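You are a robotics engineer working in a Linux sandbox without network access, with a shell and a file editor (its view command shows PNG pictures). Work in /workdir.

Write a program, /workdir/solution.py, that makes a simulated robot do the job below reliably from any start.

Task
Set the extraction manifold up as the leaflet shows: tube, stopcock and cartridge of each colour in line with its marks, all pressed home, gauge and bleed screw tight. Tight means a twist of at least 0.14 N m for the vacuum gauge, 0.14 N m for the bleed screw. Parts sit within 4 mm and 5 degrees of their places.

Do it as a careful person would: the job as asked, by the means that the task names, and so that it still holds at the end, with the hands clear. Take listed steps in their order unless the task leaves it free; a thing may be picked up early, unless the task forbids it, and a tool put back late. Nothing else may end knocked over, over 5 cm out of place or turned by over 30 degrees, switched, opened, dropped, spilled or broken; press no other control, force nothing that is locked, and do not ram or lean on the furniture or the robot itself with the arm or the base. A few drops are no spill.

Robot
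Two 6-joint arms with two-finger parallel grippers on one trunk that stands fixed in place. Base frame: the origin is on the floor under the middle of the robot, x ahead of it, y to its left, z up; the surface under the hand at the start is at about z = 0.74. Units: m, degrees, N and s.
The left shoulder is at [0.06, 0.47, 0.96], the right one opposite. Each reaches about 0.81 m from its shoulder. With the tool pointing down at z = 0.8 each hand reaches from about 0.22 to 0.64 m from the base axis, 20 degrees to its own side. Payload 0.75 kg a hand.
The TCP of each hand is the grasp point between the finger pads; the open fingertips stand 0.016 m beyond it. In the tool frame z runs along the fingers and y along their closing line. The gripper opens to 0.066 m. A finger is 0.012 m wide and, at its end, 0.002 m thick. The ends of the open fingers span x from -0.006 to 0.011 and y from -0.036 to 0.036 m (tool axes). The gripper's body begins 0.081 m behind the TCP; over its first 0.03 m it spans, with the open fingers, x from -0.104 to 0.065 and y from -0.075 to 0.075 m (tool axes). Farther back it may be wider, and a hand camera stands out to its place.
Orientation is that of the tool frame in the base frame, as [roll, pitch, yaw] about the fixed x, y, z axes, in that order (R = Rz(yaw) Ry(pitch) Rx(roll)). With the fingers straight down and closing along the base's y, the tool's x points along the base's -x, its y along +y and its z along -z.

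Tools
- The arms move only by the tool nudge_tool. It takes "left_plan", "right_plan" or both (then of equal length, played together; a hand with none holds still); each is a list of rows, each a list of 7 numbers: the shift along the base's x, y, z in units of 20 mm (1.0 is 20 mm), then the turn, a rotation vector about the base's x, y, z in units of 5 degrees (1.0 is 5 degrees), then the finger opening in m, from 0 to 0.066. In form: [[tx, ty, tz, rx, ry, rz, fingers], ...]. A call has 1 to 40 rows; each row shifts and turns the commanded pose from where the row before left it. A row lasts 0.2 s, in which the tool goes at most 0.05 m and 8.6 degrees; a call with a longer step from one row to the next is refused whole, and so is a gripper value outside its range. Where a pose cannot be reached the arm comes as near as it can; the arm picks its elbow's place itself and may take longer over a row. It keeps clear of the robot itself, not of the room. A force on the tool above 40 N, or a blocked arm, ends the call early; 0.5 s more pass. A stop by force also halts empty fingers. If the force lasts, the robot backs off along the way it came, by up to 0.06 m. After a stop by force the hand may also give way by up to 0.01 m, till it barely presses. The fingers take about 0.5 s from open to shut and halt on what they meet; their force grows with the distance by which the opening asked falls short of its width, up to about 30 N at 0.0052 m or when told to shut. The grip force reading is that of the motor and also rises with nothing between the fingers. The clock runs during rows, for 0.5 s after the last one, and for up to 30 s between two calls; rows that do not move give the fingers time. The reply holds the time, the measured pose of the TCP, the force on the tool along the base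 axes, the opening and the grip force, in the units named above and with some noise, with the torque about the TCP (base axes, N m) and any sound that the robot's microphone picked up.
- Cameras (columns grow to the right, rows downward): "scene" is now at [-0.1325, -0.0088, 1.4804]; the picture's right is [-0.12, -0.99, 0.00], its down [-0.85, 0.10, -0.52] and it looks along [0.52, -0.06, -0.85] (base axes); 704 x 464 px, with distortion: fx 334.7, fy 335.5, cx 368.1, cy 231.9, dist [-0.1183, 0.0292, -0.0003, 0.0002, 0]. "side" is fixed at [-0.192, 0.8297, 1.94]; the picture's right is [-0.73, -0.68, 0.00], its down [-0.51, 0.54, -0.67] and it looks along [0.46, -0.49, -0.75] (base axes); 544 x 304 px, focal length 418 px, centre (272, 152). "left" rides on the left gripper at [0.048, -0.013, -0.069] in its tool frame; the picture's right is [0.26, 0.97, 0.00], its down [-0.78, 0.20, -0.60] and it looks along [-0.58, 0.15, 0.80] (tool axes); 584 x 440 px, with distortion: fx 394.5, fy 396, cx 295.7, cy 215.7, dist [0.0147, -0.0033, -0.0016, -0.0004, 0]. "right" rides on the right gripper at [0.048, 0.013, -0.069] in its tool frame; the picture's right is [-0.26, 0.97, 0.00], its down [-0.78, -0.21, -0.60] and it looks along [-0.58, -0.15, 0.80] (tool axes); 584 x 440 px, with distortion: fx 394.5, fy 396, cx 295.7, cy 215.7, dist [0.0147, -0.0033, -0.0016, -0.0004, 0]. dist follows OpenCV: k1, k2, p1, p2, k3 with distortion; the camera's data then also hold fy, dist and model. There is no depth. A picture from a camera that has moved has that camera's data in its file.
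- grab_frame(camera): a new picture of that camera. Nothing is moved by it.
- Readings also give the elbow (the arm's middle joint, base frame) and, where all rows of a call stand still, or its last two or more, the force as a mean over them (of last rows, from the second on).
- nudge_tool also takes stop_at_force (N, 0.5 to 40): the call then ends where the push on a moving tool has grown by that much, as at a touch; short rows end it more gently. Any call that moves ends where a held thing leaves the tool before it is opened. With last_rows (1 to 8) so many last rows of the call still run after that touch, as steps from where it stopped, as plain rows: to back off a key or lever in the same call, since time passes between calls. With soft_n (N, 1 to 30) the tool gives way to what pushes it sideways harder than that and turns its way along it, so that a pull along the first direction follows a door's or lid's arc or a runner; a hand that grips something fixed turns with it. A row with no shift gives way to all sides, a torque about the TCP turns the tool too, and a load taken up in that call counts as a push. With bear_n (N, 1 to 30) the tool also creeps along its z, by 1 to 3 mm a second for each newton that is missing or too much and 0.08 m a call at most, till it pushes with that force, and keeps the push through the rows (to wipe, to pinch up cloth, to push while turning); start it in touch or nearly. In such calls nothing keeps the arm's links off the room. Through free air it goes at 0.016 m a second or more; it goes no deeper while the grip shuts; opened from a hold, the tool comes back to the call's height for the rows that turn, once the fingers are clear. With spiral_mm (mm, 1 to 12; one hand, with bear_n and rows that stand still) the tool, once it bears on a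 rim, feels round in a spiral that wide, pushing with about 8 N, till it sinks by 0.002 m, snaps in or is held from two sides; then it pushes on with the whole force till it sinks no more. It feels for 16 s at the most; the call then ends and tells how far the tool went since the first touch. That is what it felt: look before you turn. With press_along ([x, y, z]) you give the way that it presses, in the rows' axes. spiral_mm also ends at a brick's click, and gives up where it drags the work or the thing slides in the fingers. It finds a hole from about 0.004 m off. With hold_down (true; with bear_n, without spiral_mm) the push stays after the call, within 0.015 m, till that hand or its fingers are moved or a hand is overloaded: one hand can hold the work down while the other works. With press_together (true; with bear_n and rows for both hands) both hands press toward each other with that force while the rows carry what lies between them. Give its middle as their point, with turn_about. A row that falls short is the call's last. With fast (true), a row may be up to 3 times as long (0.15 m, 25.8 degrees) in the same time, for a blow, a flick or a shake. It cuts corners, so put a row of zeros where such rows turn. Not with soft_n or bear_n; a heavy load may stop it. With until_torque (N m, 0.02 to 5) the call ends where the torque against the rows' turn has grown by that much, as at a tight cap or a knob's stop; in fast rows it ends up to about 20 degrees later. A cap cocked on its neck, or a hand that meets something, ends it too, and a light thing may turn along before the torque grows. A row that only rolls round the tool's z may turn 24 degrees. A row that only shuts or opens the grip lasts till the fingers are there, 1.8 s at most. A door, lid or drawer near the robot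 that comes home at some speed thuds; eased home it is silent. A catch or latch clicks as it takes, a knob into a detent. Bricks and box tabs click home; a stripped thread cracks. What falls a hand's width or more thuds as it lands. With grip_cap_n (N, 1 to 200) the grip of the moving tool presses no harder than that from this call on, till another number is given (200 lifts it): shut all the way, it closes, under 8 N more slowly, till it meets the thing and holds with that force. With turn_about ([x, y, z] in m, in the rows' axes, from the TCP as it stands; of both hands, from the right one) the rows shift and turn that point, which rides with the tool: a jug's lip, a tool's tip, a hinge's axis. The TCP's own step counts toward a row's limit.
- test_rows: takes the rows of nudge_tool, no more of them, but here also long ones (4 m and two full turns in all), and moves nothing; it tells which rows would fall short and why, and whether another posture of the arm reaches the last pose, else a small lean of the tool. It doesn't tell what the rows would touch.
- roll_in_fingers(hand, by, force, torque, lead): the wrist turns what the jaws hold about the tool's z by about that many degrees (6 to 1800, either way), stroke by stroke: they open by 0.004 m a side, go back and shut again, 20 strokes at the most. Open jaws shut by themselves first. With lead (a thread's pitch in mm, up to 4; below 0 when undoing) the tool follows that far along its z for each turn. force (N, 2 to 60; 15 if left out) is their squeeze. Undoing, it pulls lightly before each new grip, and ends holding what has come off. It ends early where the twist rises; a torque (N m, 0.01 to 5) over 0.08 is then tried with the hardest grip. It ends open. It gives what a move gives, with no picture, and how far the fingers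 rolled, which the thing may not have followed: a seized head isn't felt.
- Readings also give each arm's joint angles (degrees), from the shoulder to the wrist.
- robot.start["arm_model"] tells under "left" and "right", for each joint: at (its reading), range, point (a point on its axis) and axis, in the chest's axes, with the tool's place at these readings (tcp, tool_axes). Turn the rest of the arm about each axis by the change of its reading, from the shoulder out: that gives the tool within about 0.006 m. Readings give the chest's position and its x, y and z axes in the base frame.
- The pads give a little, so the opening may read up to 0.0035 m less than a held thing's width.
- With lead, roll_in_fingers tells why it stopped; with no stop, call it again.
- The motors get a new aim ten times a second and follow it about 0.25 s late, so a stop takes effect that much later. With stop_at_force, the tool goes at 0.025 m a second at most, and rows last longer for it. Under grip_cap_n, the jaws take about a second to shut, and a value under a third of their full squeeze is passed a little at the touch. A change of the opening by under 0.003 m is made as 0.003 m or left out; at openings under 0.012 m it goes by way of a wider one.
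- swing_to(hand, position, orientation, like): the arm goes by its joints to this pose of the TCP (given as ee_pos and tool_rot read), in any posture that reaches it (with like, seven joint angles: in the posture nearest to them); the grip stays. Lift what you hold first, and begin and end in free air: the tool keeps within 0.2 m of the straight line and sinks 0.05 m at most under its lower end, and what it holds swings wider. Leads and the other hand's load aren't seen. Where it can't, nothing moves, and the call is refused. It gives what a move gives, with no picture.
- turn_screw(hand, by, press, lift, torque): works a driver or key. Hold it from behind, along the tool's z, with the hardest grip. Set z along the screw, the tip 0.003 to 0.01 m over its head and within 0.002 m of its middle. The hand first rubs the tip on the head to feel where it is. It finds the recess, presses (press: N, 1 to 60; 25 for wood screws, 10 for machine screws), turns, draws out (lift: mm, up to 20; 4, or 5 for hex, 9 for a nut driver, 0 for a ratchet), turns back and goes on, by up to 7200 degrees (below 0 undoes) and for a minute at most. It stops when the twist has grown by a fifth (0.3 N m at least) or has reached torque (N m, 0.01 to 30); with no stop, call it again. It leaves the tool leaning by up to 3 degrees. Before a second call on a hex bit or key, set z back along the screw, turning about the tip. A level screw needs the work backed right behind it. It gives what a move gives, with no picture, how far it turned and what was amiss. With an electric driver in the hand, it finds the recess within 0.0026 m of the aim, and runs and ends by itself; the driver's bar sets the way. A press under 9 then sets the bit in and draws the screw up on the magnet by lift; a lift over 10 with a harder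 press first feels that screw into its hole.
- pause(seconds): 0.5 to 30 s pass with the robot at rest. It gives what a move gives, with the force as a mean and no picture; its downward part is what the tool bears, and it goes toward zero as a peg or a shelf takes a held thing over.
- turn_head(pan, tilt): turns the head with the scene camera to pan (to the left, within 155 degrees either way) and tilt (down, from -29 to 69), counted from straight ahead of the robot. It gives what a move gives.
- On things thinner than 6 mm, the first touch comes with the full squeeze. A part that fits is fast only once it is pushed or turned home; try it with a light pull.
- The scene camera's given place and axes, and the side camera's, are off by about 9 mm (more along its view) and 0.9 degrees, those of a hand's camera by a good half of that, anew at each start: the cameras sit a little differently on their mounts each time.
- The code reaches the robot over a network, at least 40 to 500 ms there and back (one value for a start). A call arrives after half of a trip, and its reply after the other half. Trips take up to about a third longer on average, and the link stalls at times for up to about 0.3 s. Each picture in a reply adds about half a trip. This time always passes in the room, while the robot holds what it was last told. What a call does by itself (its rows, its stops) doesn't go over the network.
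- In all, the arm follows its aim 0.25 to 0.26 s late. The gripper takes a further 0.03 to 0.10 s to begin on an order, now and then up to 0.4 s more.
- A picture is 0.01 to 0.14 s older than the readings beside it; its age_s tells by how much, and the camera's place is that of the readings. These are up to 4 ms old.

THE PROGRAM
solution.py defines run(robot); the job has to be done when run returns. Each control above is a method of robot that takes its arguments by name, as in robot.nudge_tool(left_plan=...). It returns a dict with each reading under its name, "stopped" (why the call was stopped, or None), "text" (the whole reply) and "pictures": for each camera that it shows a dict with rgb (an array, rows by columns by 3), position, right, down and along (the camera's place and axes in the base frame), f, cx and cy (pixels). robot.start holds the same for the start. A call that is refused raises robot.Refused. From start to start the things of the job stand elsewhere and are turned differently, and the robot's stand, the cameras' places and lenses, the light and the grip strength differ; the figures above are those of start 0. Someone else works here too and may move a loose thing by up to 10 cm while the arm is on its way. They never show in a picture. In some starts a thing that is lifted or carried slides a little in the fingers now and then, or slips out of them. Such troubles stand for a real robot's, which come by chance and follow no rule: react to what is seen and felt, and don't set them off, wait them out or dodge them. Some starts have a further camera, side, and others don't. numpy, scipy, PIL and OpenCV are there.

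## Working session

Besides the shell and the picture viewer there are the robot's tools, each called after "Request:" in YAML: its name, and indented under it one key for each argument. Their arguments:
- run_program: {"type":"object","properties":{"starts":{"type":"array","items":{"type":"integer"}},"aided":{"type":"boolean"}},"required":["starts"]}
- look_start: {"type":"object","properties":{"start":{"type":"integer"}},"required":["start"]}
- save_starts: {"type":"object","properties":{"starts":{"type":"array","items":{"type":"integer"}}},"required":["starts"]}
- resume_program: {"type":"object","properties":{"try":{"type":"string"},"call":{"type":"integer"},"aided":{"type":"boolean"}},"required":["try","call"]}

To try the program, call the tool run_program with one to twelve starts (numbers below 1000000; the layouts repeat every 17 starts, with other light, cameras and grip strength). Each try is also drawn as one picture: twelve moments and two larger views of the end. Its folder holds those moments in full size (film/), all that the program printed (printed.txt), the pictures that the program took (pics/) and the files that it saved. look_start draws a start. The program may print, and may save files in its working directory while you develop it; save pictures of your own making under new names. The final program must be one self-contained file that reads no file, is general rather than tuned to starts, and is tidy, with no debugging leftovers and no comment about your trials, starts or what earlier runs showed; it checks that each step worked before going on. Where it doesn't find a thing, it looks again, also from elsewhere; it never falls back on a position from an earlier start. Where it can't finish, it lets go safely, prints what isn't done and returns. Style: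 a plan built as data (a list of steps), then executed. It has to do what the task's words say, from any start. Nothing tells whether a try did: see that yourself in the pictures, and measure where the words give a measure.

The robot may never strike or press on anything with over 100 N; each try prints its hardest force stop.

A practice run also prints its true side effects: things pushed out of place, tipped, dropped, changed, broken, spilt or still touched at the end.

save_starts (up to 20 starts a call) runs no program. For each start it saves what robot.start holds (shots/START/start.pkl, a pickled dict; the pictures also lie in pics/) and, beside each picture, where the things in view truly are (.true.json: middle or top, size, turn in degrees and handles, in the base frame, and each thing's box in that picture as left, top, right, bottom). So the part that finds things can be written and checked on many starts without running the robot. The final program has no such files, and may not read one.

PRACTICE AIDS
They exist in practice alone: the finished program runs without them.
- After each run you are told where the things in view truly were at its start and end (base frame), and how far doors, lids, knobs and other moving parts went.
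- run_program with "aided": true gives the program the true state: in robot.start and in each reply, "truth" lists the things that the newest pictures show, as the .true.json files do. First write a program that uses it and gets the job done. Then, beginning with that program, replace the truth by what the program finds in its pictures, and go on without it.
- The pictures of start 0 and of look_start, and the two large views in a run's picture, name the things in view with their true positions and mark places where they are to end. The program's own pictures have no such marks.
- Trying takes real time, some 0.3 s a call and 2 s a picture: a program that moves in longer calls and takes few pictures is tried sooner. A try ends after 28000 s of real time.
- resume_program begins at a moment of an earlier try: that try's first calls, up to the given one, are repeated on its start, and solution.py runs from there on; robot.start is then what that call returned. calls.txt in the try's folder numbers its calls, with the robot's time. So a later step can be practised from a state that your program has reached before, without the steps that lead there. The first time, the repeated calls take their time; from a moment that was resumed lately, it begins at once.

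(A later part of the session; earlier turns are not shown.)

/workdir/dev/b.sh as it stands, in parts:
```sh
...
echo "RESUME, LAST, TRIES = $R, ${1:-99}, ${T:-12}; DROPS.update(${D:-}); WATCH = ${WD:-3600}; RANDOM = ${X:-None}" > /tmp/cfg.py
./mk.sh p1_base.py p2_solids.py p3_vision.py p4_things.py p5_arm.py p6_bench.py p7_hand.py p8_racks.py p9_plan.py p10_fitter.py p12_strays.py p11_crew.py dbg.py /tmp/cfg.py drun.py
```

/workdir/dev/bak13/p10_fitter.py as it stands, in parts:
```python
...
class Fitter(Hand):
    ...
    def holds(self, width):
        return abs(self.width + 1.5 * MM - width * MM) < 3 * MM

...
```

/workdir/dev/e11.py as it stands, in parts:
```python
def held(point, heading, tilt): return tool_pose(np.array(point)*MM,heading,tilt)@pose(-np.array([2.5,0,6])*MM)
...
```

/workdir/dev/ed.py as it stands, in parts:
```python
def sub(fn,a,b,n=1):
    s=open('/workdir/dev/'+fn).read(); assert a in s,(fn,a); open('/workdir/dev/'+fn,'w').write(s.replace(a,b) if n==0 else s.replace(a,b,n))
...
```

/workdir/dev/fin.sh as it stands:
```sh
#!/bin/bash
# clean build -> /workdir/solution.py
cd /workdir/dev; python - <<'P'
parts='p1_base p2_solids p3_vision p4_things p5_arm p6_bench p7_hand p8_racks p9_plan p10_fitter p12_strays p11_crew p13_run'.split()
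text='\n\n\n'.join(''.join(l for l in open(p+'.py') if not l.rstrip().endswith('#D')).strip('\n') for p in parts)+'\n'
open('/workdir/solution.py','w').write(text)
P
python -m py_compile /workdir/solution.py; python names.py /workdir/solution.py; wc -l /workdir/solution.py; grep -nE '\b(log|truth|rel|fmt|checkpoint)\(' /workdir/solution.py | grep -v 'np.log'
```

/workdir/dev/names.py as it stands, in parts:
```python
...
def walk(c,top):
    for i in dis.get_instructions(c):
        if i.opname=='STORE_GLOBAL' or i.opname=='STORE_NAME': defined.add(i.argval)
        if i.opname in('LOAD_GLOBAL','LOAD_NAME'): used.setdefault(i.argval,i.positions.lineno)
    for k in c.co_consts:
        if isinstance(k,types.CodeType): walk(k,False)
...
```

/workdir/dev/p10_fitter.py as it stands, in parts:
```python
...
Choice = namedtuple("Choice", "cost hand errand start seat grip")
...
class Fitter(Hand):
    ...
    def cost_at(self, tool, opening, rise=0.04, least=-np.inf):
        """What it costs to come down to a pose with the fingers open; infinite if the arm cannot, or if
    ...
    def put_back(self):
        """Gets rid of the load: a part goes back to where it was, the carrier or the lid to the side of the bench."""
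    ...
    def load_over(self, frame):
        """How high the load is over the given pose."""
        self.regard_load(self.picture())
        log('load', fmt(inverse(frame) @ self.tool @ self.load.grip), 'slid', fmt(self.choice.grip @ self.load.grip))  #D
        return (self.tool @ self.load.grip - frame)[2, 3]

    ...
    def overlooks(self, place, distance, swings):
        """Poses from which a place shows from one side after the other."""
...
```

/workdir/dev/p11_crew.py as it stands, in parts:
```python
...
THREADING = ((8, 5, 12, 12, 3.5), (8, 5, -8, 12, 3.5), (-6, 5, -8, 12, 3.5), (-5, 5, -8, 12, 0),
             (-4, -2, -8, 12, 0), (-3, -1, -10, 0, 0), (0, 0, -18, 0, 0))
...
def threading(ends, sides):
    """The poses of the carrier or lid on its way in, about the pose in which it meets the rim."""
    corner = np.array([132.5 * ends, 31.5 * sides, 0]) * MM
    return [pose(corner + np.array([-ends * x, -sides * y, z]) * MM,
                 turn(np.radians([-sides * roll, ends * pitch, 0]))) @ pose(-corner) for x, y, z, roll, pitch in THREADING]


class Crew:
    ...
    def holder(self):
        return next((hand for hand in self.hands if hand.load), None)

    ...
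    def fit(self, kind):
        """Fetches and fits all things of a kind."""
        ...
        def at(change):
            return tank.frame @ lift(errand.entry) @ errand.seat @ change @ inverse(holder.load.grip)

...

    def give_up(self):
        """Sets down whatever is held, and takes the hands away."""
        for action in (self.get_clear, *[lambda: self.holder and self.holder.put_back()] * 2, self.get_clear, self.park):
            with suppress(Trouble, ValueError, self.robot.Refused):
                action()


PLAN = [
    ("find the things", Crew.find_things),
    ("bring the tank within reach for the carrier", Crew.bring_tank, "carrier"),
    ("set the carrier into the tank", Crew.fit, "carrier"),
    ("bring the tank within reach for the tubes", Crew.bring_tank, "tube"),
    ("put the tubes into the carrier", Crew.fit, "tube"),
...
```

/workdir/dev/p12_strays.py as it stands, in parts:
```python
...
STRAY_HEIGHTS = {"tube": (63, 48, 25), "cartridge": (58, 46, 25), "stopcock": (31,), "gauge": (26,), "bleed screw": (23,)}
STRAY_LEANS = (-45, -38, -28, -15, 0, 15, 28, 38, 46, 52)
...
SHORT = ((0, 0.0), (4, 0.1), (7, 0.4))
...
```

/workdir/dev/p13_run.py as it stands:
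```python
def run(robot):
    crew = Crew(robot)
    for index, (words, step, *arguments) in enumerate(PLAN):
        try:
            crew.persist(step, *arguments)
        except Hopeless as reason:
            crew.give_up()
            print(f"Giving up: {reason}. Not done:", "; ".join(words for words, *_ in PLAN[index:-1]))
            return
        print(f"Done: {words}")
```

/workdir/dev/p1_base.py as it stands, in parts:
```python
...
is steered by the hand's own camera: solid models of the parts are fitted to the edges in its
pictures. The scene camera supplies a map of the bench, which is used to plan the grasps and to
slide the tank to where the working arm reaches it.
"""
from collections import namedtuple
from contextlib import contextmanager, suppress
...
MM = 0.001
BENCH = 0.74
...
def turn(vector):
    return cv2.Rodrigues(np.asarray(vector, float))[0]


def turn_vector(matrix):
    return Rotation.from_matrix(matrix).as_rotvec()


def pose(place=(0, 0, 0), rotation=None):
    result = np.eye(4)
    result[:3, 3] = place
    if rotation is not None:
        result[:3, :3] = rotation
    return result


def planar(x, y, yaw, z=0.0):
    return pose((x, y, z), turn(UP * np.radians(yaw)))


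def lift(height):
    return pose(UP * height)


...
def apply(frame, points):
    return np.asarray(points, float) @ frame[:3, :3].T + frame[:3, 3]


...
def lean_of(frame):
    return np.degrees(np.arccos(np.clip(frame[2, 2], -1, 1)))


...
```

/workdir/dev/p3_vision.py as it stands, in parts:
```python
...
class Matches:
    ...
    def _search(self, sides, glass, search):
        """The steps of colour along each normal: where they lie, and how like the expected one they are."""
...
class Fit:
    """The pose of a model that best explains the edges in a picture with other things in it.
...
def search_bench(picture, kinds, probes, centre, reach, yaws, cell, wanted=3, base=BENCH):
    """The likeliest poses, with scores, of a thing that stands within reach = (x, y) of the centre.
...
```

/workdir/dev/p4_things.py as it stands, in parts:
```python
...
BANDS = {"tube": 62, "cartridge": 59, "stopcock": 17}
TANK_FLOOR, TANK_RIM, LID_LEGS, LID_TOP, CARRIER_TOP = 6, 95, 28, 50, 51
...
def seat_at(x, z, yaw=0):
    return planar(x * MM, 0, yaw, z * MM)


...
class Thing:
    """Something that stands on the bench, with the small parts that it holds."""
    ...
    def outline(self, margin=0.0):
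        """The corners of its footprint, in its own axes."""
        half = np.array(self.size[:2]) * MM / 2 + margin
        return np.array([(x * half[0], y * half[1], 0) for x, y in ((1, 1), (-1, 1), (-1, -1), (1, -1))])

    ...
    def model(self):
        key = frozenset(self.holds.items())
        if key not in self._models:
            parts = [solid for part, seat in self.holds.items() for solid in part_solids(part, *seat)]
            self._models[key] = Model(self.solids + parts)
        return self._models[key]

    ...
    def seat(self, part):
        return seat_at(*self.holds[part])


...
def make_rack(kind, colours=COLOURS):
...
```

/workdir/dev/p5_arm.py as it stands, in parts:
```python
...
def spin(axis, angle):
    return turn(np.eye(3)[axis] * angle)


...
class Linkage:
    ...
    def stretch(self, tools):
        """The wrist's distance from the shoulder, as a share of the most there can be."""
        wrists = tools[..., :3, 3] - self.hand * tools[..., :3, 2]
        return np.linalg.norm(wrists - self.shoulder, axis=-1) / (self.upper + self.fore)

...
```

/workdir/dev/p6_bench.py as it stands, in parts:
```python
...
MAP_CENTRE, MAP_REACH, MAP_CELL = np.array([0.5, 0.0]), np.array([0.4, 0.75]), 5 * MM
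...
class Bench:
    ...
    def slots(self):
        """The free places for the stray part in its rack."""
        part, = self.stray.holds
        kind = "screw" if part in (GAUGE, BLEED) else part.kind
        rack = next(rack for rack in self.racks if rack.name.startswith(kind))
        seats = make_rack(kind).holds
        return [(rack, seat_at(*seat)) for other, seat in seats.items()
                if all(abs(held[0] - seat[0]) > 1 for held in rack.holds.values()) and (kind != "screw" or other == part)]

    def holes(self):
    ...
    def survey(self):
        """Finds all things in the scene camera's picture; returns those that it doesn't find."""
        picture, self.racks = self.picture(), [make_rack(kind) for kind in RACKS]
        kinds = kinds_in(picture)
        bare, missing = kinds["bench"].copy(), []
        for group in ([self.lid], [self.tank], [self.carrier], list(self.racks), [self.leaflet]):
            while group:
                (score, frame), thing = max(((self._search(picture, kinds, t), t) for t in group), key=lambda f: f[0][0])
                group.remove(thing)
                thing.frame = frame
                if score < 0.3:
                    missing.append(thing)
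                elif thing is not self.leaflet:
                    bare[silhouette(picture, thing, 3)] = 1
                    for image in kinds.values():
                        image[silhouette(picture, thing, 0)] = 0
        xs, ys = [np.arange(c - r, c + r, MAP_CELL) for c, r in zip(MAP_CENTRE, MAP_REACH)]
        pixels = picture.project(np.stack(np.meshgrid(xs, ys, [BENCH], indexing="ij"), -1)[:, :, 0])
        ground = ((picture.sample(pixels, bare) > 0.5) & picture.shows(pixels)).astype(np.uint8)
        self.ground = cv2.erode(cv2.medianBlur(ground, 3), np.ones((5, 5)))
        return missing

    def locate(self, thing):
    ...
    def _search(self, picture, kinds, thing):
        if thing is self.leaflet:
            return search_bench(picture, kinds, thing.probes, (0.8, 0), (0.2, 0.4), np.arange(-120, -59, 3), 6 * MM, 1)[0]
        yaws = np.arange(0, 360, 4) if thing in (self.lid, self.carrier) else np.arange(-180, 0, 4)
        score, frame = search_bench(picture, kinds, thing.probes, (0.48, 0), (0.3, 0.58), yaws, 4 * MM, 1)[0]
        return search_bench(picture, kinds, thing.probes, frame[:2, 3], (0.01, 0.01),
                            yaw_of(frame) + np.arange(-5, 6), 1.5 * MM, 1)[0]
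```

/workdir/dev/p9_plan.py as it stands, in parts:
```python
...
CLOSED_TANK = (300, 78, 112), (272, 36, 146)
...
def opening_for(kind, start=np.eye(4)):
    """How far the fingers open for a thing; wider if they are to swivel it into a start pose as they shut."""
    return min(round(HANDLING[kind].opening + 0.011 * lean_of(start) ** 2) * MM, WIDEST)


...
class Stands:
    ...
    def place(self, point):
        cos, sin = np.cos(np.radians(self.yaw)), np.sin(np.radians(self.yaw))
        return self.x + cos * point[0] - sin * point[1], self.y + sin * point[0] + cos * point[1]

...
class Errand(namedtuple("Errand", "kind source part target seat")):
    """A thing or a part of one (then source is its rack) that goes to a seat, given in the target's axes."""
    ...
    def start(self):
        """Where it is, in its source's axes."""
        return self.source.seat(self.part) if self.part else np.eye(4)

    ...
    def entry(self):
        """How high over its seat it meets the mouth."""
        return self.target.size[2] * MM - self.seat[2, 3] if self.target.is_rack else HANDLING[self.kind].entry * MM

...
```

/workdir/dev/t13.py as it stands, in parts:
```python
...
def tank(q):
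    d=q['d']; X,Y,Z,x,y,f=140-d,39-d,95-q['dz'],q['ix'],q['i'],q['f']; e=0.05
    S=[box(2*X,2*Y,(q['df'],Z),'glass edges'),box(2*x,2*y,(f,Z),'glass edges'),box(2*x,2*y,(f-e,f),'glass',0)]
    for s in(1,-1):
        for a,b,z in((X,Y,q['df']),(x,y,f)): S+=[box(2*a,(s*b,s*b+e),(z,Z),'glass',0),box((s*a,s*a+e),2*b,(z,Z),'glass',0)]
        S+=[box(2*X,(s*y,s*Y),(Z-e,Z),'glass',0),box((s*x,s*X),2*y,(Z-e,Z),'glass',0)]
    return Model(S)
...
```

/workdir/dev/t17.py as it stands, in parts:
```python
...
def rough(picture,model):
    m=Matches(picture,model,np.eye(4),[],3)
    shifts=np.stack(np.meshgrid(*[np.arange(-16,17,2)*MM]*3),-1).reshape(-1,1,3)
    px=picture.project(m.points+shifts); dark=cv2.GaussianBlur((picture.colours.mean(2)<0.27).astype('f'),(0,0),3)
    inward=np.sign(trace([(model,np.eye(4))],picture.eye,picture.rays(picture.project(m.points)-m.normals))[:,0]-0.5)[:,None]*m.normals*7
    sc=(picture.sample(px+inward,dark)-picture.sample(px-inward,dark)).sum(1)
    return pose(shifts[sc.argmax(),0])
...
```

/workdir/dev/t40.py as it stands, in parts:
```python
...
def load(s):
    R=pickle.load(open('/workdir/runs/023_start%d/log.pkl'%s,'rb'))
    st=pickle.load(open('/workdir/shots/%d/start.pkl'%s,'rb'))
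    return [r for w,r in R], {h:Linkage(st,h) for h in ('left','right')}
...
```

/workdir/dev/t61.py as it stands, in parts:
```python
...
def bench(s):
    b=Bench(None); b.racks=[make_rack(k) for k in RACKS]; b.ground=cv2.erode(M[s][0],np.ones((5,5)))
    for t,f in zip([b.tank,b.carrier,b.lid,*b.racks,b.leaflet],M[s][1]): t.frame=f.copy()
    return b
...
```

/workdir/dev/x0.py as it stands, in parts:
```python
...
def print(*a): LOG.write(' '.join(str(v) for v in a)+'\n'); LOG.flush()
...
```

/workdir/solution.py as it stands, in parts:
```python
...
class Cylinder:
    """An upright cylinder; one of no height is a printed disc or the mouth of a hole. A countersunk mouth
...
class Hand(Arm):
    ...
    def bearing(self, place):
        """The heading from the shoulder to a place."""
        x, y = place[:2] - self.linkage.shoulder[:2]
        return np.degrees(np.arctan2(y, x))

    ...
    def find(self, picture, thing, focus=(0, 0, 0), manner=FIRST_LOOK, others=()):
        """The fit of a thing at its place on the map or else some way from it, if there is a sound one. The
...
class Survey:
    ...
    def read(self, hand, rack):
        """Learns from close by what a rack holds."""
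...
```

```bash
cd /workdir/dev; cat p12_strays.py; cat names.py | head -40
```

```text
# ----------------------------------------------------------------------------------------------
# Finding a stray: a thing that has slipped out of the fingers and lies anyhow
# ----------------------------------------------------------------------------------------------

def unlikeness(seen, colours, lights):
    """How unlike (0 to 1) the seen tones are to the colours in the best of the lights."""
    expected = tones(colours[..., None, :] * np.array(lights)[:, None])
    vivid = np.linalg.norm(expected[..., 1:], axis=-1, keepdims=True)
    grain = 0.02 * np.exp(-expected[..., :1])
    slack = np.array([0.2, 0.02, 0.03]) + np.array([0, 1, 1]) * (0.35 * vivid + grain)
    return 1 - np.exp(-(((seen[..., None, :] - expected) / slack) ** 2).sum(-1).min(-1) / 4)


class Surplus:
    """What a hand camera's picture shows that is not on the map."""

    def __init__(self, picture, scene, bench, stride=3):
        self.picture, self.scene = picture, scene
        pixels = np.dstack(np.meshgrid(*[np.arange(1, size, stride) for size in picture.size]))
        self.rays = picture.rays(pixels).reshape(*pixels.shape[:2], 3)
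        self.cells = np.linalg.norm(np.cross(*np.gradient(self.rays, axis=(0, 1))), axis=2)
        self.behind = np.vstack([trace(scene, picture.eye, rays.reshape(-1, 3)).reshape(rays.shape)
                                 for rays in np.array_split(self.rays, 12)])
        self.seen = tones(picture.sample(pixels, cv2.blur(picture.colours, (stride, stride))))
        self.strange = np.min([unlikeness(self.seen, np.roll(self.behind, shift, (0, 1)), (0.65, 0.85, 1.1))
                               for shift in product((-2, 0, 2), repeat=2)], 0)
        mapped = bench.well_inside(self.point(self.rays, BENCH))
        for thing in bench.things:
            mapped |= silhouette(picture, thing, 0)[1::stride, 1::stride]
        hidden = trace(scene[:1], picture.eye, self.rays.reshape(-1, 3))[:, 0].reshape(mapped.shape) < 1
        hidden |= silhouette(picture, bench.leaflet, 9)[1::stride, 1::stride]
        self.mapped, self.shown = mapped, cv2.dilate(hidden.astype(np.uint8), np.ones((5, 5))) == 0

    def point(self, rays, height):
        """Where rays come down to a height."""
        return self.picture.eye + rays * (height - self.picture.eye[2]) / np.minimum(rays[..., 2:], -0.1)

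    def evidence(self, look):
        """For each ray, by how much a material explains the picture better than the map does. Beyond
        the edge of the bench only vivid materials tell."""
        colours = look[3] * np.array(look[:3]) + (1 - look[3]) * self.behind
        gain = self.strange - unlikeness(self.seen, colours, (0.45, 0.7, 1.0, 1.3))
        return self.shown * np.where(self.mapped, gain, (np.ptp(look[:3]) > 0.4) * (gain - 0.3))

    def blobs(self, colour):
        """The ray to each patch of a colour, and the solid angle that it fills; the largest first."""
        looks = ("black", "white") if colour == "black" else (colour,)
        mask = (np.max([self.evidence(LOOKS[look]) for look in looks], 0) > 0.3).astype(np.uint8)
        count, labels = cv2.connectedComponents(cv2.morphologyEx(mask, cv2.MORPH_CLOSE, np.ones((3, 3))))
        blobs = [(unit(self.rays[labels == k].mean(0)), self.cells[labels == k].sum()) for k in range(1, count)]
        return sorted([blob for blob in blobs if 4e-4 < blob[1] < 0.06], key=lambda blob: -blob[1])[:6]

    def rater(self, model, place, radius):
        """A function that rates poses of a model which keep within a radius of a place."""
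        eye = self.picture.eye
        near = np.linalg.norm(np.cross(self.rays, place - eye), axis=2) < radius
        rays, gains = self.rays[near], np.array([self.evidence(look)[near] for look in model.looks])
        size = np.ptp(model.corners, axis=0)[[0, 2]].prod() / np.sum((place - eye) ** 2) / self.cells[near].mean()

        def rate(frame):
            distances = model.hits(apply(inverse(frame), eye), rays @ frame[:3, :3])[0]
            return (gains[distances.argmin(1), np.arange(len(rays))] * np.isfinite(distances.min(1))).sum() / size

        return rate


def patches(views, colour):
    """The places at which two views both show a patch of a colour, the largest first."""
    found, eyes = [], np.array([view.picture.eye for view in views])[..., None]
    for blobs in product(*[view.blobs(colour) for view in views]):
        across = np.array([np.eye(3) - np.outer(ray, ray) for ray, _ in blobs])
        place = np.linalg.solve(across.sum(0), (across @ eyes).sum(0))
        width = min(np.sqrt(angle) * np.linalg.norm(place - eye) for (_, angle), eye in zip(blobs, eyes))
        meet = np.linalg.norm(across[0] @ (place - eyes[0])) < 2.5 * MM + 0.2 * width
        if meet and blobs[0][0] @ blobs[1][0] < 0.97 and -0.01 < place[2, 0] - BENCH < 0.24:
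            found.append((width, place[:, 0]))
    return [place for _, place in sorted(found, key=lambda entry: -entry[0])]


def part_guesses(bench, views, model, mark, place):
    """Rated poses of a part with its mark near a place: upright or leaning in the holes that it may have fallen
    into, and those that best explain what the views show, while it rests on something."""
    radius = np.linalg.norm(model.corners - mark, axis=1).max()
    raters, random = [view.rater(model, place, radius + 0.02) for view in views], np.random.default_rng(0)
    skin = np.linspace(model.corners[::2], model.corners[1::2], 4).reshape(-1, 3)

    def shown(frame):
        return np.mean([rate(frame) for rate in raters])

    def rated(frame):
        gaps = bench.gaps(apply(frame, skin), 0.02)
        strain = 20 * max(gaps.min() - 2 * MM, 0) + ramp(gaps, -MM, -5 * MM).mean() + 2 * apply(frame, skin.mean(0))[2]
        return shown(frame) - strain + 2 * place[2], frame

    def climbed(best, steps):
        for step in steps:
            shift, swing = random.normal(0, step, (2, 3)) * random.integers(0, 2, (2, 3))
            moved = best[1] @ pose(mark + shift, turn(swing * (1, 1, 3) * 2 / radius)) @ pose(-mark)
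            best = max(best, rated(moved), key=lambda guess: guess[0])
        return best

    guesses = [rated(pose(place + random.normal(0, (2 * MM, 2 * MM, 6 * MM)), rotation) @ pose(-mark))
               for rotation in Rotation.random(1500, random).as_matrix()]
    for count, steps in ((12, np.geomspace(5 * MM, 2 * MM, 50)), (4, np.geomspace(3 * MM, 0.7 * MM, 120))):
        seeds = []
        for guess in sorted(guesses, key=lambda guess: -guess[0]):
            if len(seeds) < count and all(lean_of(inverse(seed[1]) @ guess[1]) > 25 for seed in seeds):
                seeds.append(guess)
        guesses = [climbed(seed, steps) for seed in seeds]
    for thing, seat in bench.holes():
        frame, mouth = thing.frame @ seat, CARRIER_TOP if thing is bench.carrier else thing.size[2]
        axis = place - apply(frame, UP * (mouth * MM - seat[2, 3]))
        if np.linalg.norm((apply(frame, mark) - place) * (1, 1, 0.4)) > 10 * MM:
            if np.linalg.norm(axis) > mark[2] or unit(axis)[2] < 0.6:
                continue
            frame = pose(place, turn(np.cross(UP, unit(axis)))) @ pose(-mark)
        frame = max((frame @ planar(0, 0, yaw) for yaw in range(0, 360, 15)), key=shown)
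        guesses.append((shown(frame) + 0.2, frame))
    return guesses


def row_guesses(marks):
    """Poses of the carrier or the lid that put its row of marks, each paired with a place, at those places."""
    pairs = [(far[0] - near[0], near, here, there) for (near, here), (far, there) in product(marks, repeat=2)
             if far[0] > near[0] and abs(np.linalg.norm(there - here) - far[0] + near[0]) < 4 * MM]
    if pairs:
        _, mark, here, there = max(pairs, key=lambda pair: pair[0])
        x, y, z = unit(there - here)
        for roll in np.radians(np.arange(-105, 106, 15)):
            yield 0.0, pose(here, spin(2, np.arctan2(y, x)) @ spin(1, -np.arcsin(z)) @ spin(0, roll)) @ pose(-mark)


def make_out(bench, views):
    """The pose of the stray that two views agree on, if there is one."""
    model = bench.stray.model
    marks = [(np.array(probe[:3]) * MM, place) for probe in bench.stray.own_probes if probe[3] not in ("white", "dark")
             for place in patches(views, probe[3])[:2]]
    guesses = (guess for mark in marks for guess in part_guesses(bench, views, model, *mark))
    best, found = 0.8 if bench.stray.holds else 0.55, None
    for rating, frame in guesses if bench.stray.holds else row_guesses(marks):
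        for slack, searches in ((4, (14, 6)), (4, (6, 4)), (2, (4,))):
            fits = [Fit(view.picture, model, view.scene, frame, [slack] * 3 + [1.5 * slack] * 3, model.corners.mean(0), searches)
                    for view in views]
            frame = fits[0].moved(np.linalg.solve(sum(fit.information for fit in fits),
                                                  sum(fit.information @ fit.change for fit in fits)))
        score = np.mean([fit.support for fit in fits]) + rating
        log('GUESS %.2f' % rating, np.round([fit.support for fit in fits], 2), fmt(frame), 'lean %.0f low %.1f' % (lean_of(frame), (lowest(model, frame) - BENCH) * 1e3))  #D
        if score > best and lowest(model, frame) > BENCH - 8 * MM:
            best, found = score, frame
    return found


# How high (mm) a stray part may be taken, and by how much the tool may lean from the upright.
STRAY_HEIGHTS = {"tube": (63, 48, 25), "cartridge": (58, 46, 25), "stopcock": (31,), "gauge": (26,), "bleed screw": (23,)}
STRAY_LEANS = (-45, -38, -28, -15, 0, 15, 28, 38, 46, 52)
# By how much (mm) the pads may stay short of a part that lies flat, and what that costs.
SHORT = ((0, 0.0), (4, 0.1), (7, 0.4))
# A way to take a stray part: the tool's heading, tilt and pose in the part's axes once the shutting fingers
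# have swivelled the part into the start pose.
Pick = namedtuple("Pick", "cost hand heading tilt grip start")


def picks_for(hand, stray, swivels):
    """For each tilt, the best way for a hand to take the stray part."""
    ((kind, _),), down, best = stray.holds, -stray.frame[2, :3], {}
    tried = [choice.grip[2] for choice in hand.tried if choice.errand.source.name == stray.name]
    for heading in np.degrees(np.arctan2(down[1], down[0])) + np.arange(0, 360, 15):
        ahead, aside, below = down @ spin(2, np.radians(heading))
        for lean, height, (short, cost), swivel in product(STRAY_LEANS * int(abs(aside) < 0.52), STRAY_HEIGHTS[kind], SHORT, swivels):
            tilt = wrap(np.degrees(np.arctan2(ahead, -below)) + lean)
            grip = held_at((0, 0, height), heading, tilt) @ lift(-short * MM)
            cost += 0.1 * (lean / 40) ** 2 + 3 * aside ** 2 + (STRAY_HEIGHTS[kind][0] - height) / 60 + abs(swivel) / 50
            cost += 0.3 * sum(np.abs(grip[2] - other).sum() < 0.15 for other in tried)
            if cost < getattr(best.get(round(tilt / 5)), "cost", np.inf):
                start = pose(UP * height * MM, turn(down * np.radians(swivel))) @ lift(-height * MM)
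                cost += hand.cost_at(stray.frame @ start @ grip, opening_for(kind, start), least=0)
                if cost < getattr(best.get(round(tilt / 5)), "cost", np.inf):
                    best[round(tilt / 5)] = Pick(cost, hand, heading, tilt, grip, start)
    return list(best.values())


def stowing(bench, pick):
    """The best way to stand the stray part in its rack with a pick."""
    (part,), choices = bench.stray.holds, []
    for rack, slot in bench.slots():
        errand = Errand(part.kind, bench.stray, part, rack, slot)
        cost, seat = pick.hand.best_seat(errand, pick.grip) if -46 < pick.tilt < 58 else (np.inf, slot)
        cost += pick.cost + 0.3 * ramp(pick.tilt, 0, -45) + 0.2 * ramp(pick.tilt, 30, 58)
        choices.append(Choice(cost, pick.hand, errand, pick.start, seat, pick.grip))
    return min(choices, key=lambda choice: choice.cost)


def rests_for(bench, hands):
    """Rated poses in which the stray part could lie on the open bench, so that a hand gets it into its rack."""
    (part,), model, rests = bench.stray.holds, bench.stray.model, []
    height = STRAY_HEIGHTS[part.kind][0]
    picks = [Pick(0, hand, heading, tilt, held_at((0, 0, height), heading, tilt) @ lift(-4 * MM), np.eye(4))
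             for hand in hands for heading, tilt in ((0, 46), (180, -42))]
    onward = [choice for choice in (stowing(bench, pick) for pick in picks) if np.isfinite(choice.cost)]
    for place in product(np.arange(0.26, 0.6, 0.05), np.arange(-0.6, 0.61, 0.06), [BENCH + 0.01]):
        ring = apply(pose(place), list(product((-0.05, 0, 0.05), (-0.05, 0, 0.05), [0.015])))
        if bench.well_inside(ring).all() and bench.gaps(ring, 0.02).min() > 0.015:
            for yaw in range(0, 360, 30):
                rest = planar(*place[:2], yaw, BENCH + 0.02) @ pose(rotation=spin(1, np.pi / 2)) @ lift(-height * MM / 2)
                rests.append((min([choice.cost + choice.hand.cost_at(rest @ choice.grip, opening_for(part.kind), least=0)
                                   for choice in onward], default=np.inf), rest))
    return sorted((rest for rest in rests if np.isfinite(rest[0])), key=lambda rest: rest[0])


def rescue(bench, hands):
    """The best next move of the stray part: into its rack, or else to where it lies better."""
    stray, (part,), choices, rests = bench.stray, bench.stray.holds, [], None
    for swivels, good in (((0,), 2.4), ((-20, 20, -40, 40, -58, 58), np.inf)):
        picks = [pick for hand in hands for pick in picks_for(hand, stray, swivels)]
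        choices += [stowing(bench, pick) for pick in picks]
        for pick in picks * int(min([choice.cost for choice in choices], default=0) > 1.6):
            rests = rests_for(bench, hands) if rests is None else rests
            roll = planar(0, 0, 180 * (pick.tilt < 0) - pick.heading)
            laid = ((cost, lift(BENCH - lowest(stray.model, rest @ roll)) @ rest @ roll) for cost, rest in rests)
            for cost, rest in islice((rest for rest in laid if np.isfinite(pick.hand.strain(rest[1] @ pick.grip))), 12):
                cost += 0.7 + pick.cost + pick.hand.cost_at(rest @ pick.grip, opening_for(part.kind), least=-3 * MM)
                choices.append(Choice(cost, pick.hand, Errand(part.kind, stray, part, None, rest), pick.start, rest, pick.grip))
        if any(choice.cost < good for choice in choices):
            return min(choices, key=lambda choice: choice.cost)
    raise Trouble(f"no hand gets at the {stray.name}")


# Where the carrier may be pinched when it lies on its side (mm from its middle, and over its base), and how far
# it is still rolled when it is let go from there.
PLATES = ((15, 48, 28), (27, 1.5, 38))


def righting(bench, hands):
    """The best way to pinch the carrier by the upper edge of a plate, and to leave it so that it falls onto its base."""
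    carrier, kind, choices = bench.carrier, "carrier's edge", []
    side, opening = np.sign(carrier.frame[2, 1]), opening_for(kind)
    for hand, (y, z, roll) in product(hands * (bench.stray is carrier), PLATES):
        edge = pose(np.array([0, side * y, z]) * MM, spin(0, -side * np.pi / 2))
        tipped = pose(rotation=spin(0, side * np.radians(roll)))
        tipped = lift(-lowest(carrier.model, tipped)) @ tipped
        spots = free_spots(bench, hand, held_at((0, 0, HANDLING["carrier"].height), 0, 0))[:1500:7]
        picks = [(awkward + hand.cost_at(carrier.frame @ edge @ grip, opening, least=0), edge @ grip)
                 for grip, awkward in grips_for(kind)]
        for cost, grip in sorted((pick for pick in picks if np.isfinite(pick[0])), key=lambda pick: pick[0])[:3]:
            for (spot_cost, spot), yaw in product(spots, (0, 180)):
                rest = spot @ planar(0, 0, yaw) @ tipped
                if np.isfinite(hand.strain(rest @ grip)) and bench.well_inside(apply(rest @ grip, -UP * 0.1)):
                    total = cost + spot_cost + roll / 50 + hand.cost_at(rest @ grip, opening, least=0)
                    choices.append(Choice(total, hand, Errand(kind, carrier, None, None, rest), np.eye(4), rest, grip))
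    if not choices:
        raise Hopeless(f"the {bench.stray.name} lies on its side where no hand can right it")
    return min(choices, key=lambda choice: choice.cost)
import sys,dis,builtins,types
src=open(sys.argv[1]).read(); code=compile(src,'s','exec'); defined=set(dir(builtins)); used={}
def walk(c,top):
    for i in dis.get_instructions(c):
        if i.opname=='STORE_GLOBAL' or i.opname=='STORE_NAME': defined.add(i.argval)
        if i.opname in('LOAD_GLOBAL','LOAD_NAME'): used.setdefault(i.argval,i.positions.lineno)
    for k in c.co_consts:
        if isinstance(k,types.CodeType): walk(k,False)
walk(code,True)
bad={k:v for k,v in used.items() if k not in defined}
if bad: print('UNDEFINED',bad); sys.exit(1)
```

```bash
cd /workdir/dev; ./fin.sh; grep -n through dbg.py drun.py; cat > unused.py <<'EOF'
import ast,re,sys,collections
src=open('/workdir/solution.py').read(); tree=ast.parse(src)
words=collections.Counter(re.findall(r'[A-Za-z_]\w*',src))
names=set()
for n in ast.walk(tree):
    if isinstance(n,(ast.FunctionDef,ast.ClassDef)): names.add(n.name)
    if isinstance(n,ast.Name) and isinstance(n.ctx,ast.Store): names.add(n.id)
    if isinstance(n,ast.Attribute) and isinstance(n.ctx,ast.Store): names.add(n.attr)
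    if isinstance(n,ast.alias): names.add(n.asname or n.name)
print('once',[n for n in names if words[n]<2])
loads={n.attr for n in ast.walk(tree) if isinstance(n,ast.Attribute) and isinstance(n.ctx,ast.Load)}
print('attrs never read',{n.attr for n in ast.walk(tree) if isinstance(n,ast.Attribute) and isinstance(n.ctx,ast.Store)}-loads)
for f in ast.walk(tree):
    if isinstance(f,ast.FunctionDef):
        st={n.id for n in ast.walk(f) if isinstance(n,ast.Name) and isinstance(n.ctx,ast.Store)}|{a.arg for a in f.args.args}
        ld={n.id for n in ast.walk(f) if isinstance(n,ast.Name) and isinstance(n.ctx,ast.Load)}
        u=st-ld-{'_','self','cls'}
        if u: print(f.name,f.lineno,u)
EOF
python unused.py; for f in p*.py; do awk -v f=$f 'length>120 && !/#D$/ {print f":"NR": "$0}' $f; done
```

```text
2780 /workdir/solution.py
dbg.py:3:Cylinder.through = 0
once ['run']
attrs never read set()
rests_for 2424 {'model'}
_search 1142 {'score'}
p10_fitter.py:279:             if fit.support <= 0.4 or (self.tool @ self.load.grip - fit.frame @ seat)[2, 3] > self.choice.errand.entry + 2 * MM:
p10_fitter.py:415:             if thing is thing.stack[-1] and thing is not self.bench.leaflet and np.linalg.norm(thing.frame[:3, 3] - place) < 0.2:
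p11_crew.py:19:                  turn(np.radians([-sides * roll, ends * pitch, 0]))) @ pose(-corner) for x, y, z, roll, pitch in THREADING]
p11_crew.py:162:         way = min((threading(*corner) for corner in product((1, -1), repeat=2)), key=lambda way: holder.stretch(at(way[0])))
p11_crew.py:175:         if holder.load_over(tank.frame @ errand.seat) > 1.5 * drop + 8 * MM or lean_of(holder.tool @ holder.load.grip) > 4:
p11_crew.py:204:             for view in islice(hand.overlooks(place, 0.27 if bench.stray.holds else 0.38, self.swings), 2 if index else 3):
p11_crew.py:274:         for action in (self.get_clear, *[lambda: self.holder and self.holder.put_back()] * 2, self.get_clear, self.park):
p12_strays.py:142:             fits = [Fit(view.picture, model, view.scene, frame, [slack] * 3 + [1.5 * slack] * 3, model.corners.mean(0), searches)
p12_strays.py:154: STRAY_HEIGHTS = {"tube": (63, 48, 25), "cartridge": (58, 46, 25), "stopcock": (31,), "gauge": (26,), "bleed screw": (23,)}
p12_strays.py:169:         for lean, height, (short, cost), swivel in product(STRAY_LEANS * int(abs(aside) < 0.52), STRAY_HEIGHTS[kind], SHORT, swivels):
p12_strays.py:204:                 rest = planar(*place[:2], yaw, BENCH + 0.02) @ pose(rotation=spin(1, np.pi / 2)) @ lift(-height * MM / 2)
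p12_strays.py:205:                 rests.append((min([choice.cost + choice.hand.cost_at(rest @ choice.grip, opening_for(part.kind), least=0)
p12_strays.py:222:                 choices.append(Choice(cost, pick.hand, Errand(part.kind, stray, part, None, rest), pick.start, rest, pick.grip))
p12_strays.py:234:     """The best way to pinch the carrier by the upper edge of a plate, and to leave it so that it falls onto its base."""
p3_vision.py:213:         self.change = self.change + changes[np.argmax(near[np.arange(len(say)), columns] @ say / say.sum() - 0.004 * strain)]
p4_things.py:162:         solids += [Cylinder(x, -26, 16.8, 38, 38, colour), Cylinder(x, 0, 4.3, LID_TOP - 1.3, LID_TOP - 1.3, "dark", 2, 3)]
p4_things.py:182:     stray = Thing(f"{part.colour} {part.kind}", (40, 40, 75), [], [(0, 0, {**BANDS, "gauge": 26, "bleed screw": 20}[part.kind], part.colour, 1)])
p5_arm.py:69:         return np.array([np.r_[m[:3, 3] - base[:3, 3], turn_vector(m[:3, :3] @ base[:3, :3].T)] for m in moved]).T / 1e-5
p6_bench.py:75:                 if all(abs(held[0] - seat[0]) > 1 for held in rack.holds.values()) and (kind != "screw" or other == part)]
p6_bench.py:84:         cells = np.rint((places[..., :2] - MAP_CENTRE + MAP_REACH) / MAP_CELL).astype(int).clip(0, np.array(self.ground.shape) - 1)
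p6_bench.py:97:                 (score, frame), thing = max(((self._search(picture, kinds, t), t) for t in group), key=lambda f: f[0][0])
p6_bench.py:123:         if score > 0.3 and np.linalg.norm(apply(frame, thing.outline()) - apply(thing.frame, thing.outline()), axis=1).max() > 0.025:
p6_bench.py:128:             return search_bench(picture, kinds, thing.probes, (0.8, 0), (0.2, 0.4), np.arange(-120, -59, 3), 6 * MM, 1)[0]
p8_racks.py:62:                 read.frame, self.rough[read] = rack.frame @ planar(0, 0, angle), self.rough.pop(rack) @ planar(0, 0, angle)
p9_plan.py:28: TANK_BULK = {"tube": [(280, 78, TANK_RIM)], "gauge": CLOSED_TANK[:1], "bleed screw": CLOSED_TANK, "stopcock": CLOSED_TANK,
p9_plan.py:90:             middle, spread = cos * self.x + sin * self.y, half[0] * np.abs(np.cos(skew)) + half[1] * np.abs(np.sin(skew))
p9_plan.py:153:                 tool = (planar(*start[:2, 3], hand.bearing(start[:3, 3]) + swing, start[2, 3]) if is_round else start) @ grip
plot.py:7:         y=y0+t*(y1-y0); cv2.line(im,f(x0,y),f(x1,y),(225,)*3); cv2.putText(im,'%.2f'%y,(0,f(x0,y)[1]+4),0,.35,(0,0,0)); x=x0+t*(x1-x0); cv2.putText(im,'%.2f'%x,(f(x,y0)[0]-18,h-5),0,.35,(0,0,0))
```

```bash
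cd /workdir/dev; cat > /tmp/e.py <<'EOF'
from ed import *
sub('p1_base.py', """pictures. The scene camera supplies a map of the bench, which is used to plan the grasps and to
slide the tank to where the working arm reaches it.
""", """pictures. The scene camera supplies a map of the bench, which is used to plan the grasps and to
carry the tank to where the arms reach it. What slips out of the fingers is looked for and taken
up again. The steps of the job are listed in PLAN, at the end.
""")
sub('p10_fitter.py', """            if fit.support <= 0.4 or (self.tool @ self.load.grip - fit.frame @ seat)[2, 3] > self.choice.errand.entry + 2 * MM:
""", """            above = (self.tool @ self.load.grip - fit.frame @ seat)[2, 3]
            if fit.support <= 0.4 or above > self.choice.errand.entry + 2 * MM:
""")
sub('p10_fitter.py', """            if thing is thing.stack[-1] and thing is not self.bench.leaflet and np.linalg.norm(thing.frame[:3, 3] - place) < 0.2:
""", """            near = np.linalg.norm(thing.frame[:3, 3] - place) < 0.2
            if near and thing is thing.stack[-1] and thing is not self.bench.leaflet:
""")
sub('p11_crew.py', """                 turn(np.radians([-sides * roll, ends * pitch, 0]))) @ pose(-corner) for x, y, z, roll, pitch in THREADING]
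""", """                 turn(np.radians([-sides * roll, ends * pitch, 0]))) @ pose(-corner)
            for x, y, z, roll, pitch in THREADING]
""")
sub('p11_crew.py', """        way = min((threading(*corner) for corner in product((1, -1), repeat=2)), key=lambda way: holder.stretch(at(way[0])))
""", """        ways = [threading(*corner) for corner in product((1, -1), repeat=2)]
        way = min(ways, key=lambda poses: holder.stretch(at(poses[0])))
""")
sub('p11_crew.py', """        if holder.load_over(tank.frame @ errand.seat) > 1.5 * drop + 8 * MM or lean_of(holder.tool @ holder.load.grip) > 4:
""", """        height = holder.load_over(tank.frame @ errand.seat)
        if height > 1.5 * drop + 8 * MM or lean_of(holder.tool @ holder.load.grip) > 4:
""")
sub('p11_crew.py', """            for view in islice(hand.overlooks(place, 0.27 if bench.stray.holds else 0.38, self.swings), 2 if index else 3):
""", """            distance = 0.27 if bench.stray.holds else 0.38
            for view in islice(hand.overlooks(place, distance, self.swings), 2 if index else 3):
""")
sub('p11_crew.py', """        for action in (self.get_clear, *[lambda: self.holder and self.holder.put_back()] * 2, self.get_clear, self.park):
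            with suppress(Trouble, ValueError, self.robot.Refused):
                action()
""", """        for action in (self.get_clear, self.unload, self.unload, self.get_clear, self.park):
            with suppress(Exception):
                action()
""")
sub('p11_crew.py', """    def give_up(self):
""", """    def unload(self):
        if self.holder:
            self.holder.put_back()

    def give_up(self):
""")
sub('p12_strays.py', """            fits = [Fit(view.picture, model, view.scene, frame, [slack] * 3 + [1.5 * slack] * 3, model.corners.mean(0), searches)
                    for view in views]
""", """            fits = [Fit(view.picture, model, view.scene, frame, [slack] * 3 + [1.5 * slack] * 3,
                        model.corners.mean(0), searches) for view in views]
""")
sub('p12_strays.py', """STRAY_HEIGHTS = {"tube": (63, 48, 25), "cartridge": (58, 46, 25), "stopcock": (31,), "gauge": (26,), "bleed screw": (23,)}
""", """STRAY_HEIGHTS = {"tube": (63, 48, 25), "cartridge": (58, 46, 25), "stopcock": (31,), "gauge": (26,),
                 "bleed screw": (23,)}
""")
sub('p12_strays.py', """        for lean, height, (short, cost), swivel in product(STRAY_LEANS * int(abs(aside) < 0.52), STRAY_HEIGHTS[kind], SHORT, swivels):
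""", """        if abs(aside) >= 0.52:
            continue
        for lean, height, (short, cost), swivel in product(STRAY_LEANS, STRAY_HEIGHTS[kind], SHORT, swivels):
""")
sub('p12_strays.py', """    (part,), model, rests = bench.stray.holds, bench.stray.model, []
    height = STRAY_HEIGHTS[part.kind][0]
""", """    (part,), rests = bench.stray.holds, []
    height, opening = STRAY_HEIGHTS[part.kind][0], opening_for(part.kind)
    lying = pose(rotation=spin(1, np.pi / 2)) @ lift(-height * MM / 2)
""")
sub('p12_strays.py', """                rest = planar(*place[:2], yaw, BENCH + 0.02) @ pose(rotation=spin(1, np.pi / 2)) @ lift(-height * MM / 2)
                rests.append((min([choice.cost + choice.hand.cost_at(rest @ choice.grip, opening_for(part.kind), least=0)
""", """                rest = planar(*place[:2], yaw, BENCH + 0.02) @ lying
                rests.append((min([choice.cost + choice.hand.cost_at(rest @ choice.grip, opening, least=0)
""")
sub('p12_strays.py', """                choices.append(Choice(cost, pick.hand, Errand(part.kind, stray, part, None, rest), pick.start, rest, pick.grip))
""", """                errand = Errand(part.kind, stray, part, None, rest)
                choices.append(Choice(cost, pick.hand, errand, pick.start, rest, pick.grip))
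""")
sub('p12_strays.py', '''"""The best way to pinch the carrier by the upper edge of a plate, and to leave it so that it falls onto its base."""''',
 '''"""The best way to pinch the carrier by the upper edge of a plate, and to leave it so that it tips onto its base."""''')
sub('p3_vision.py', """        self.change = self.change + changes[np.argmax(near[np.arange(len(say)), columns] @ say / say.sum() - 0.004 * strain)]
""", """        votes = near[np.arange(len(say)), columns] @ say / say.sum()
        self.change = self.change + changes[np.argmax(votes - 0.004 * strain)]
""")
sub('p4_things.py', """        solids += [Cylinder(x, -26, 16.8, 38, 38, colour), Cylinder(x, 0, 4.3, LID_TOP - 1.3, LID_TOP - 1.3, "dark", 2, 3)]
""", """        solids += [Cylinder(x, -26, 16.8, 38, 38, colour),
                   Cylinder(x, 0, 4.3, LID_TOP - 1.3, LID_TOP - 1.3, "dark", 2, 3)]
""")
sub('p4_things.py', """    stray = Thing(f"{part.colour} {part.kind}", (40, 40, 75), [], [(0, 0, {**BANDS, "gauge": 26, "bleed screw": 20}[part.kind], part.colour, 1)])
""", """    height = {**BANDS, "gauge": 26, "bleed screw": 20}[part.kind]
    stray = Thing(f"{part.colour} {part.kind}", (40, 40, 75), [], [(0, 0, height, part.colour, 1)])
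""")
sub('p5_arm.py', """        return np.array([np.r_[m[:3, 3] - base[:3, 3], turn_vector(m[:3, :3] @ base[:3, :3].T)] for m in moved]).T / 1e-5
""", """        steps = [np.r_[m[:3, 3] - base[:3, 3], turn_vector(m[:3, :3] @ base[:3, :3].T)] for m in moved]
        return np.array(steps).T / 1e-5
""")
sub('p6_bench.py', """        seats = make_rack(kind).holds
        return [(rack, seat_at(*seat)) for other, seat in seats.items()
                if all(abs(held[0] - seat[0]) > 1 for held in rack.holds.values()) and (kind != "screw" or other == part)]
""", """        seats = [seat for other, seat in make_rack(kind).holds.items() if kind != "screw" or other == part]
        return [(rack, seat_at(*seat)) for seat in seats
                if all(abs(held[0] - seat[0]) > 1 for held in rack.holds.values())]
""")
sub('p6_bench.py', """        cells = np.rint((places[..., :2] - MAP_CENTRE + MAP_REACH) / MAP_CELL).astype(int).clip(0, np.array(self.ground.shape) - 1)
""", """        cells = np.rint((places[..., :2] - MAP_CENTRE + MAP_REACH) / MAP_CELL).astype(int)
        cells = cells.clip(0, np.array(self.ground.shape) - 1)
""")
sub('p6_bench.py', '''        """Finds all things in the scene camera's picture; returns those that it doesn't find."""
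''', '''        """Puts each thing where it most likely is in the scene camera's picture, and maps the bare bench."""
''')
sub('p6_bench.py', """        bare, missing = kinds["bench"].copy(), []
""", """        bare = kinds["bench"].copy()
""")
sub('p6_bench.py', """                (score, frame), thing = max(((self._search(picture, kinds, t), t) for t in group), key=lambda f: f[0][0])
""", """                found = [(*self._search(picture, kinds, thing), thing) for thing in group]
                score, frame, thing = max(found, key=lambda entry: entry[0])
""")
sub('p6_bench.py', """                if score < 0.3:
                    missing.append(thing)
                elif thing is not self.leaflet:
""", """                if score >= 0.3 and thing is not self.leaflet:
""")
sub('p6_bench.py', """        return missing
""", "")
sub('p6_bench.py', """        if score > 0.3 and np.linalg.norm(apply(frame, thing.outline()) - apply(thing.frame, thing.outline()), axis=1).max() > 0.025:
""", """        shifts = apply(frame, thing.outline()) - apply(thing.frame, thing.outline())
        if score > 0.3 and np.linalg.norm(shifts, axis=1).max() > 0.025:
""")
sub('p6_bench.py', """            return search_bench(picture, kinds, thing.probes, (0.8, 0), (0.2, 0.4), np.arange(-120, -59, 3), 6 * MM, 1)[0]
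""", """            yaws = np.arange(-120, -59, 3)
            return search_bench(picture, kinds, thing.probes, (0.8, 0), (0.2, 0.4), yaws, 6 * MM, 1)[0]
""")
sub('p6_bench.py', """        score, frame = search_bench(picture, kinds, thing.probes, (0.48, 0), (0.3, 0.58), yaws, 4 * MM, 1)[0]
""", """        _, frame = search_bench(picture, kinds, thing.probes, (0.48, 0), (0.3, 0.58), yaws, 4 * MM, 1)[0]
""")
sub('p8_racks.py', """                read.frame, self.rough[read] = rack.frame @ planar(0, 0, angle), self.rough.pop(rack) @ planar(0, 0, angle)
""", """                read.frame = rack.frame @ planar(0, 0, angle)
                self.rough[read] = self.rough.pop(rack) @ planar(0, 0, angle)
""")
sub('p9_plan.py', """TANK_BULK = {"tube": [(280, 78, TANK_RIM)], "gauge": CLOSED_TANK[:1], "bleed screw": CLOSED_TANK, "stopcock": CLOSED_TANK,
             "cartridge": (*CLOSED_TANK, (156, 20, 211))}
""", """TANK_BULK = {"tube": [(280, 78, TANK_RIM)], "gauge": CLOSED_TANK[:1], "bleed screw": CLOSED_TANK,
             "stopcock": CLOSED_TANK, "cartridge": (*CLOSED_TANK, (156, 20, 211))}
""")
sub('p9_plan.py', """            middle, spread = cos * self.x + sin * self.y, half[0] * np.abs(np.cos(skew)) + half[1] * np.abs(np.sin(skew))
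""", """            middle = cos * self.x + sin * self.y
            spread = half[0] * np.abs(np.cos(skew)) + half[1] * np.abs(np.sin(skew))
""")
sub('p9_plan.py', """                tool = (planar(*start[:2, 3], hand.bearing(start[:3, 3]) + swing, start[2, 3]) if is_round else start) @ grip
""", """                faced = planar(*start[:2, 3], hand.bearing(start[:3, 3]) + swing, start[2, 3])
                tool = (faced if is_round else start) @ grip
""")
sub('p13_run.py', "        except Hopeless as reason:\n", "        except Exception as reason:\n")
EOF
PYTHONPATH=.:$PYTHONPATH python /tmp/e.py; ./fin.sh; python unused.py; awk 'length>120 {print NR": "$0}' /workdir/solution.py; grep -n "#D" /workdir/solution.py; cat p13_run.py
```

```text
2804 /workdir/solution.py
once ['run']
attrs never read set()
def run(robot):
    crew = Crew(robot)
    for index, (words, step, *arguments) in enumerate(PLAN):
        try:
            crew.persist(step, *arguments)
        except Exception as reason:
            crew.give_up()
            print(f"Giving up: {reason}. Not done:", "; ".join(words for words, *_ in PLAN[index:-1]))
            return
        print(f"Done: {words}")
```

```bash
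cd /workdir/dev; cp /workdir/solution.py clean054.py
```

```text
(no output)
```

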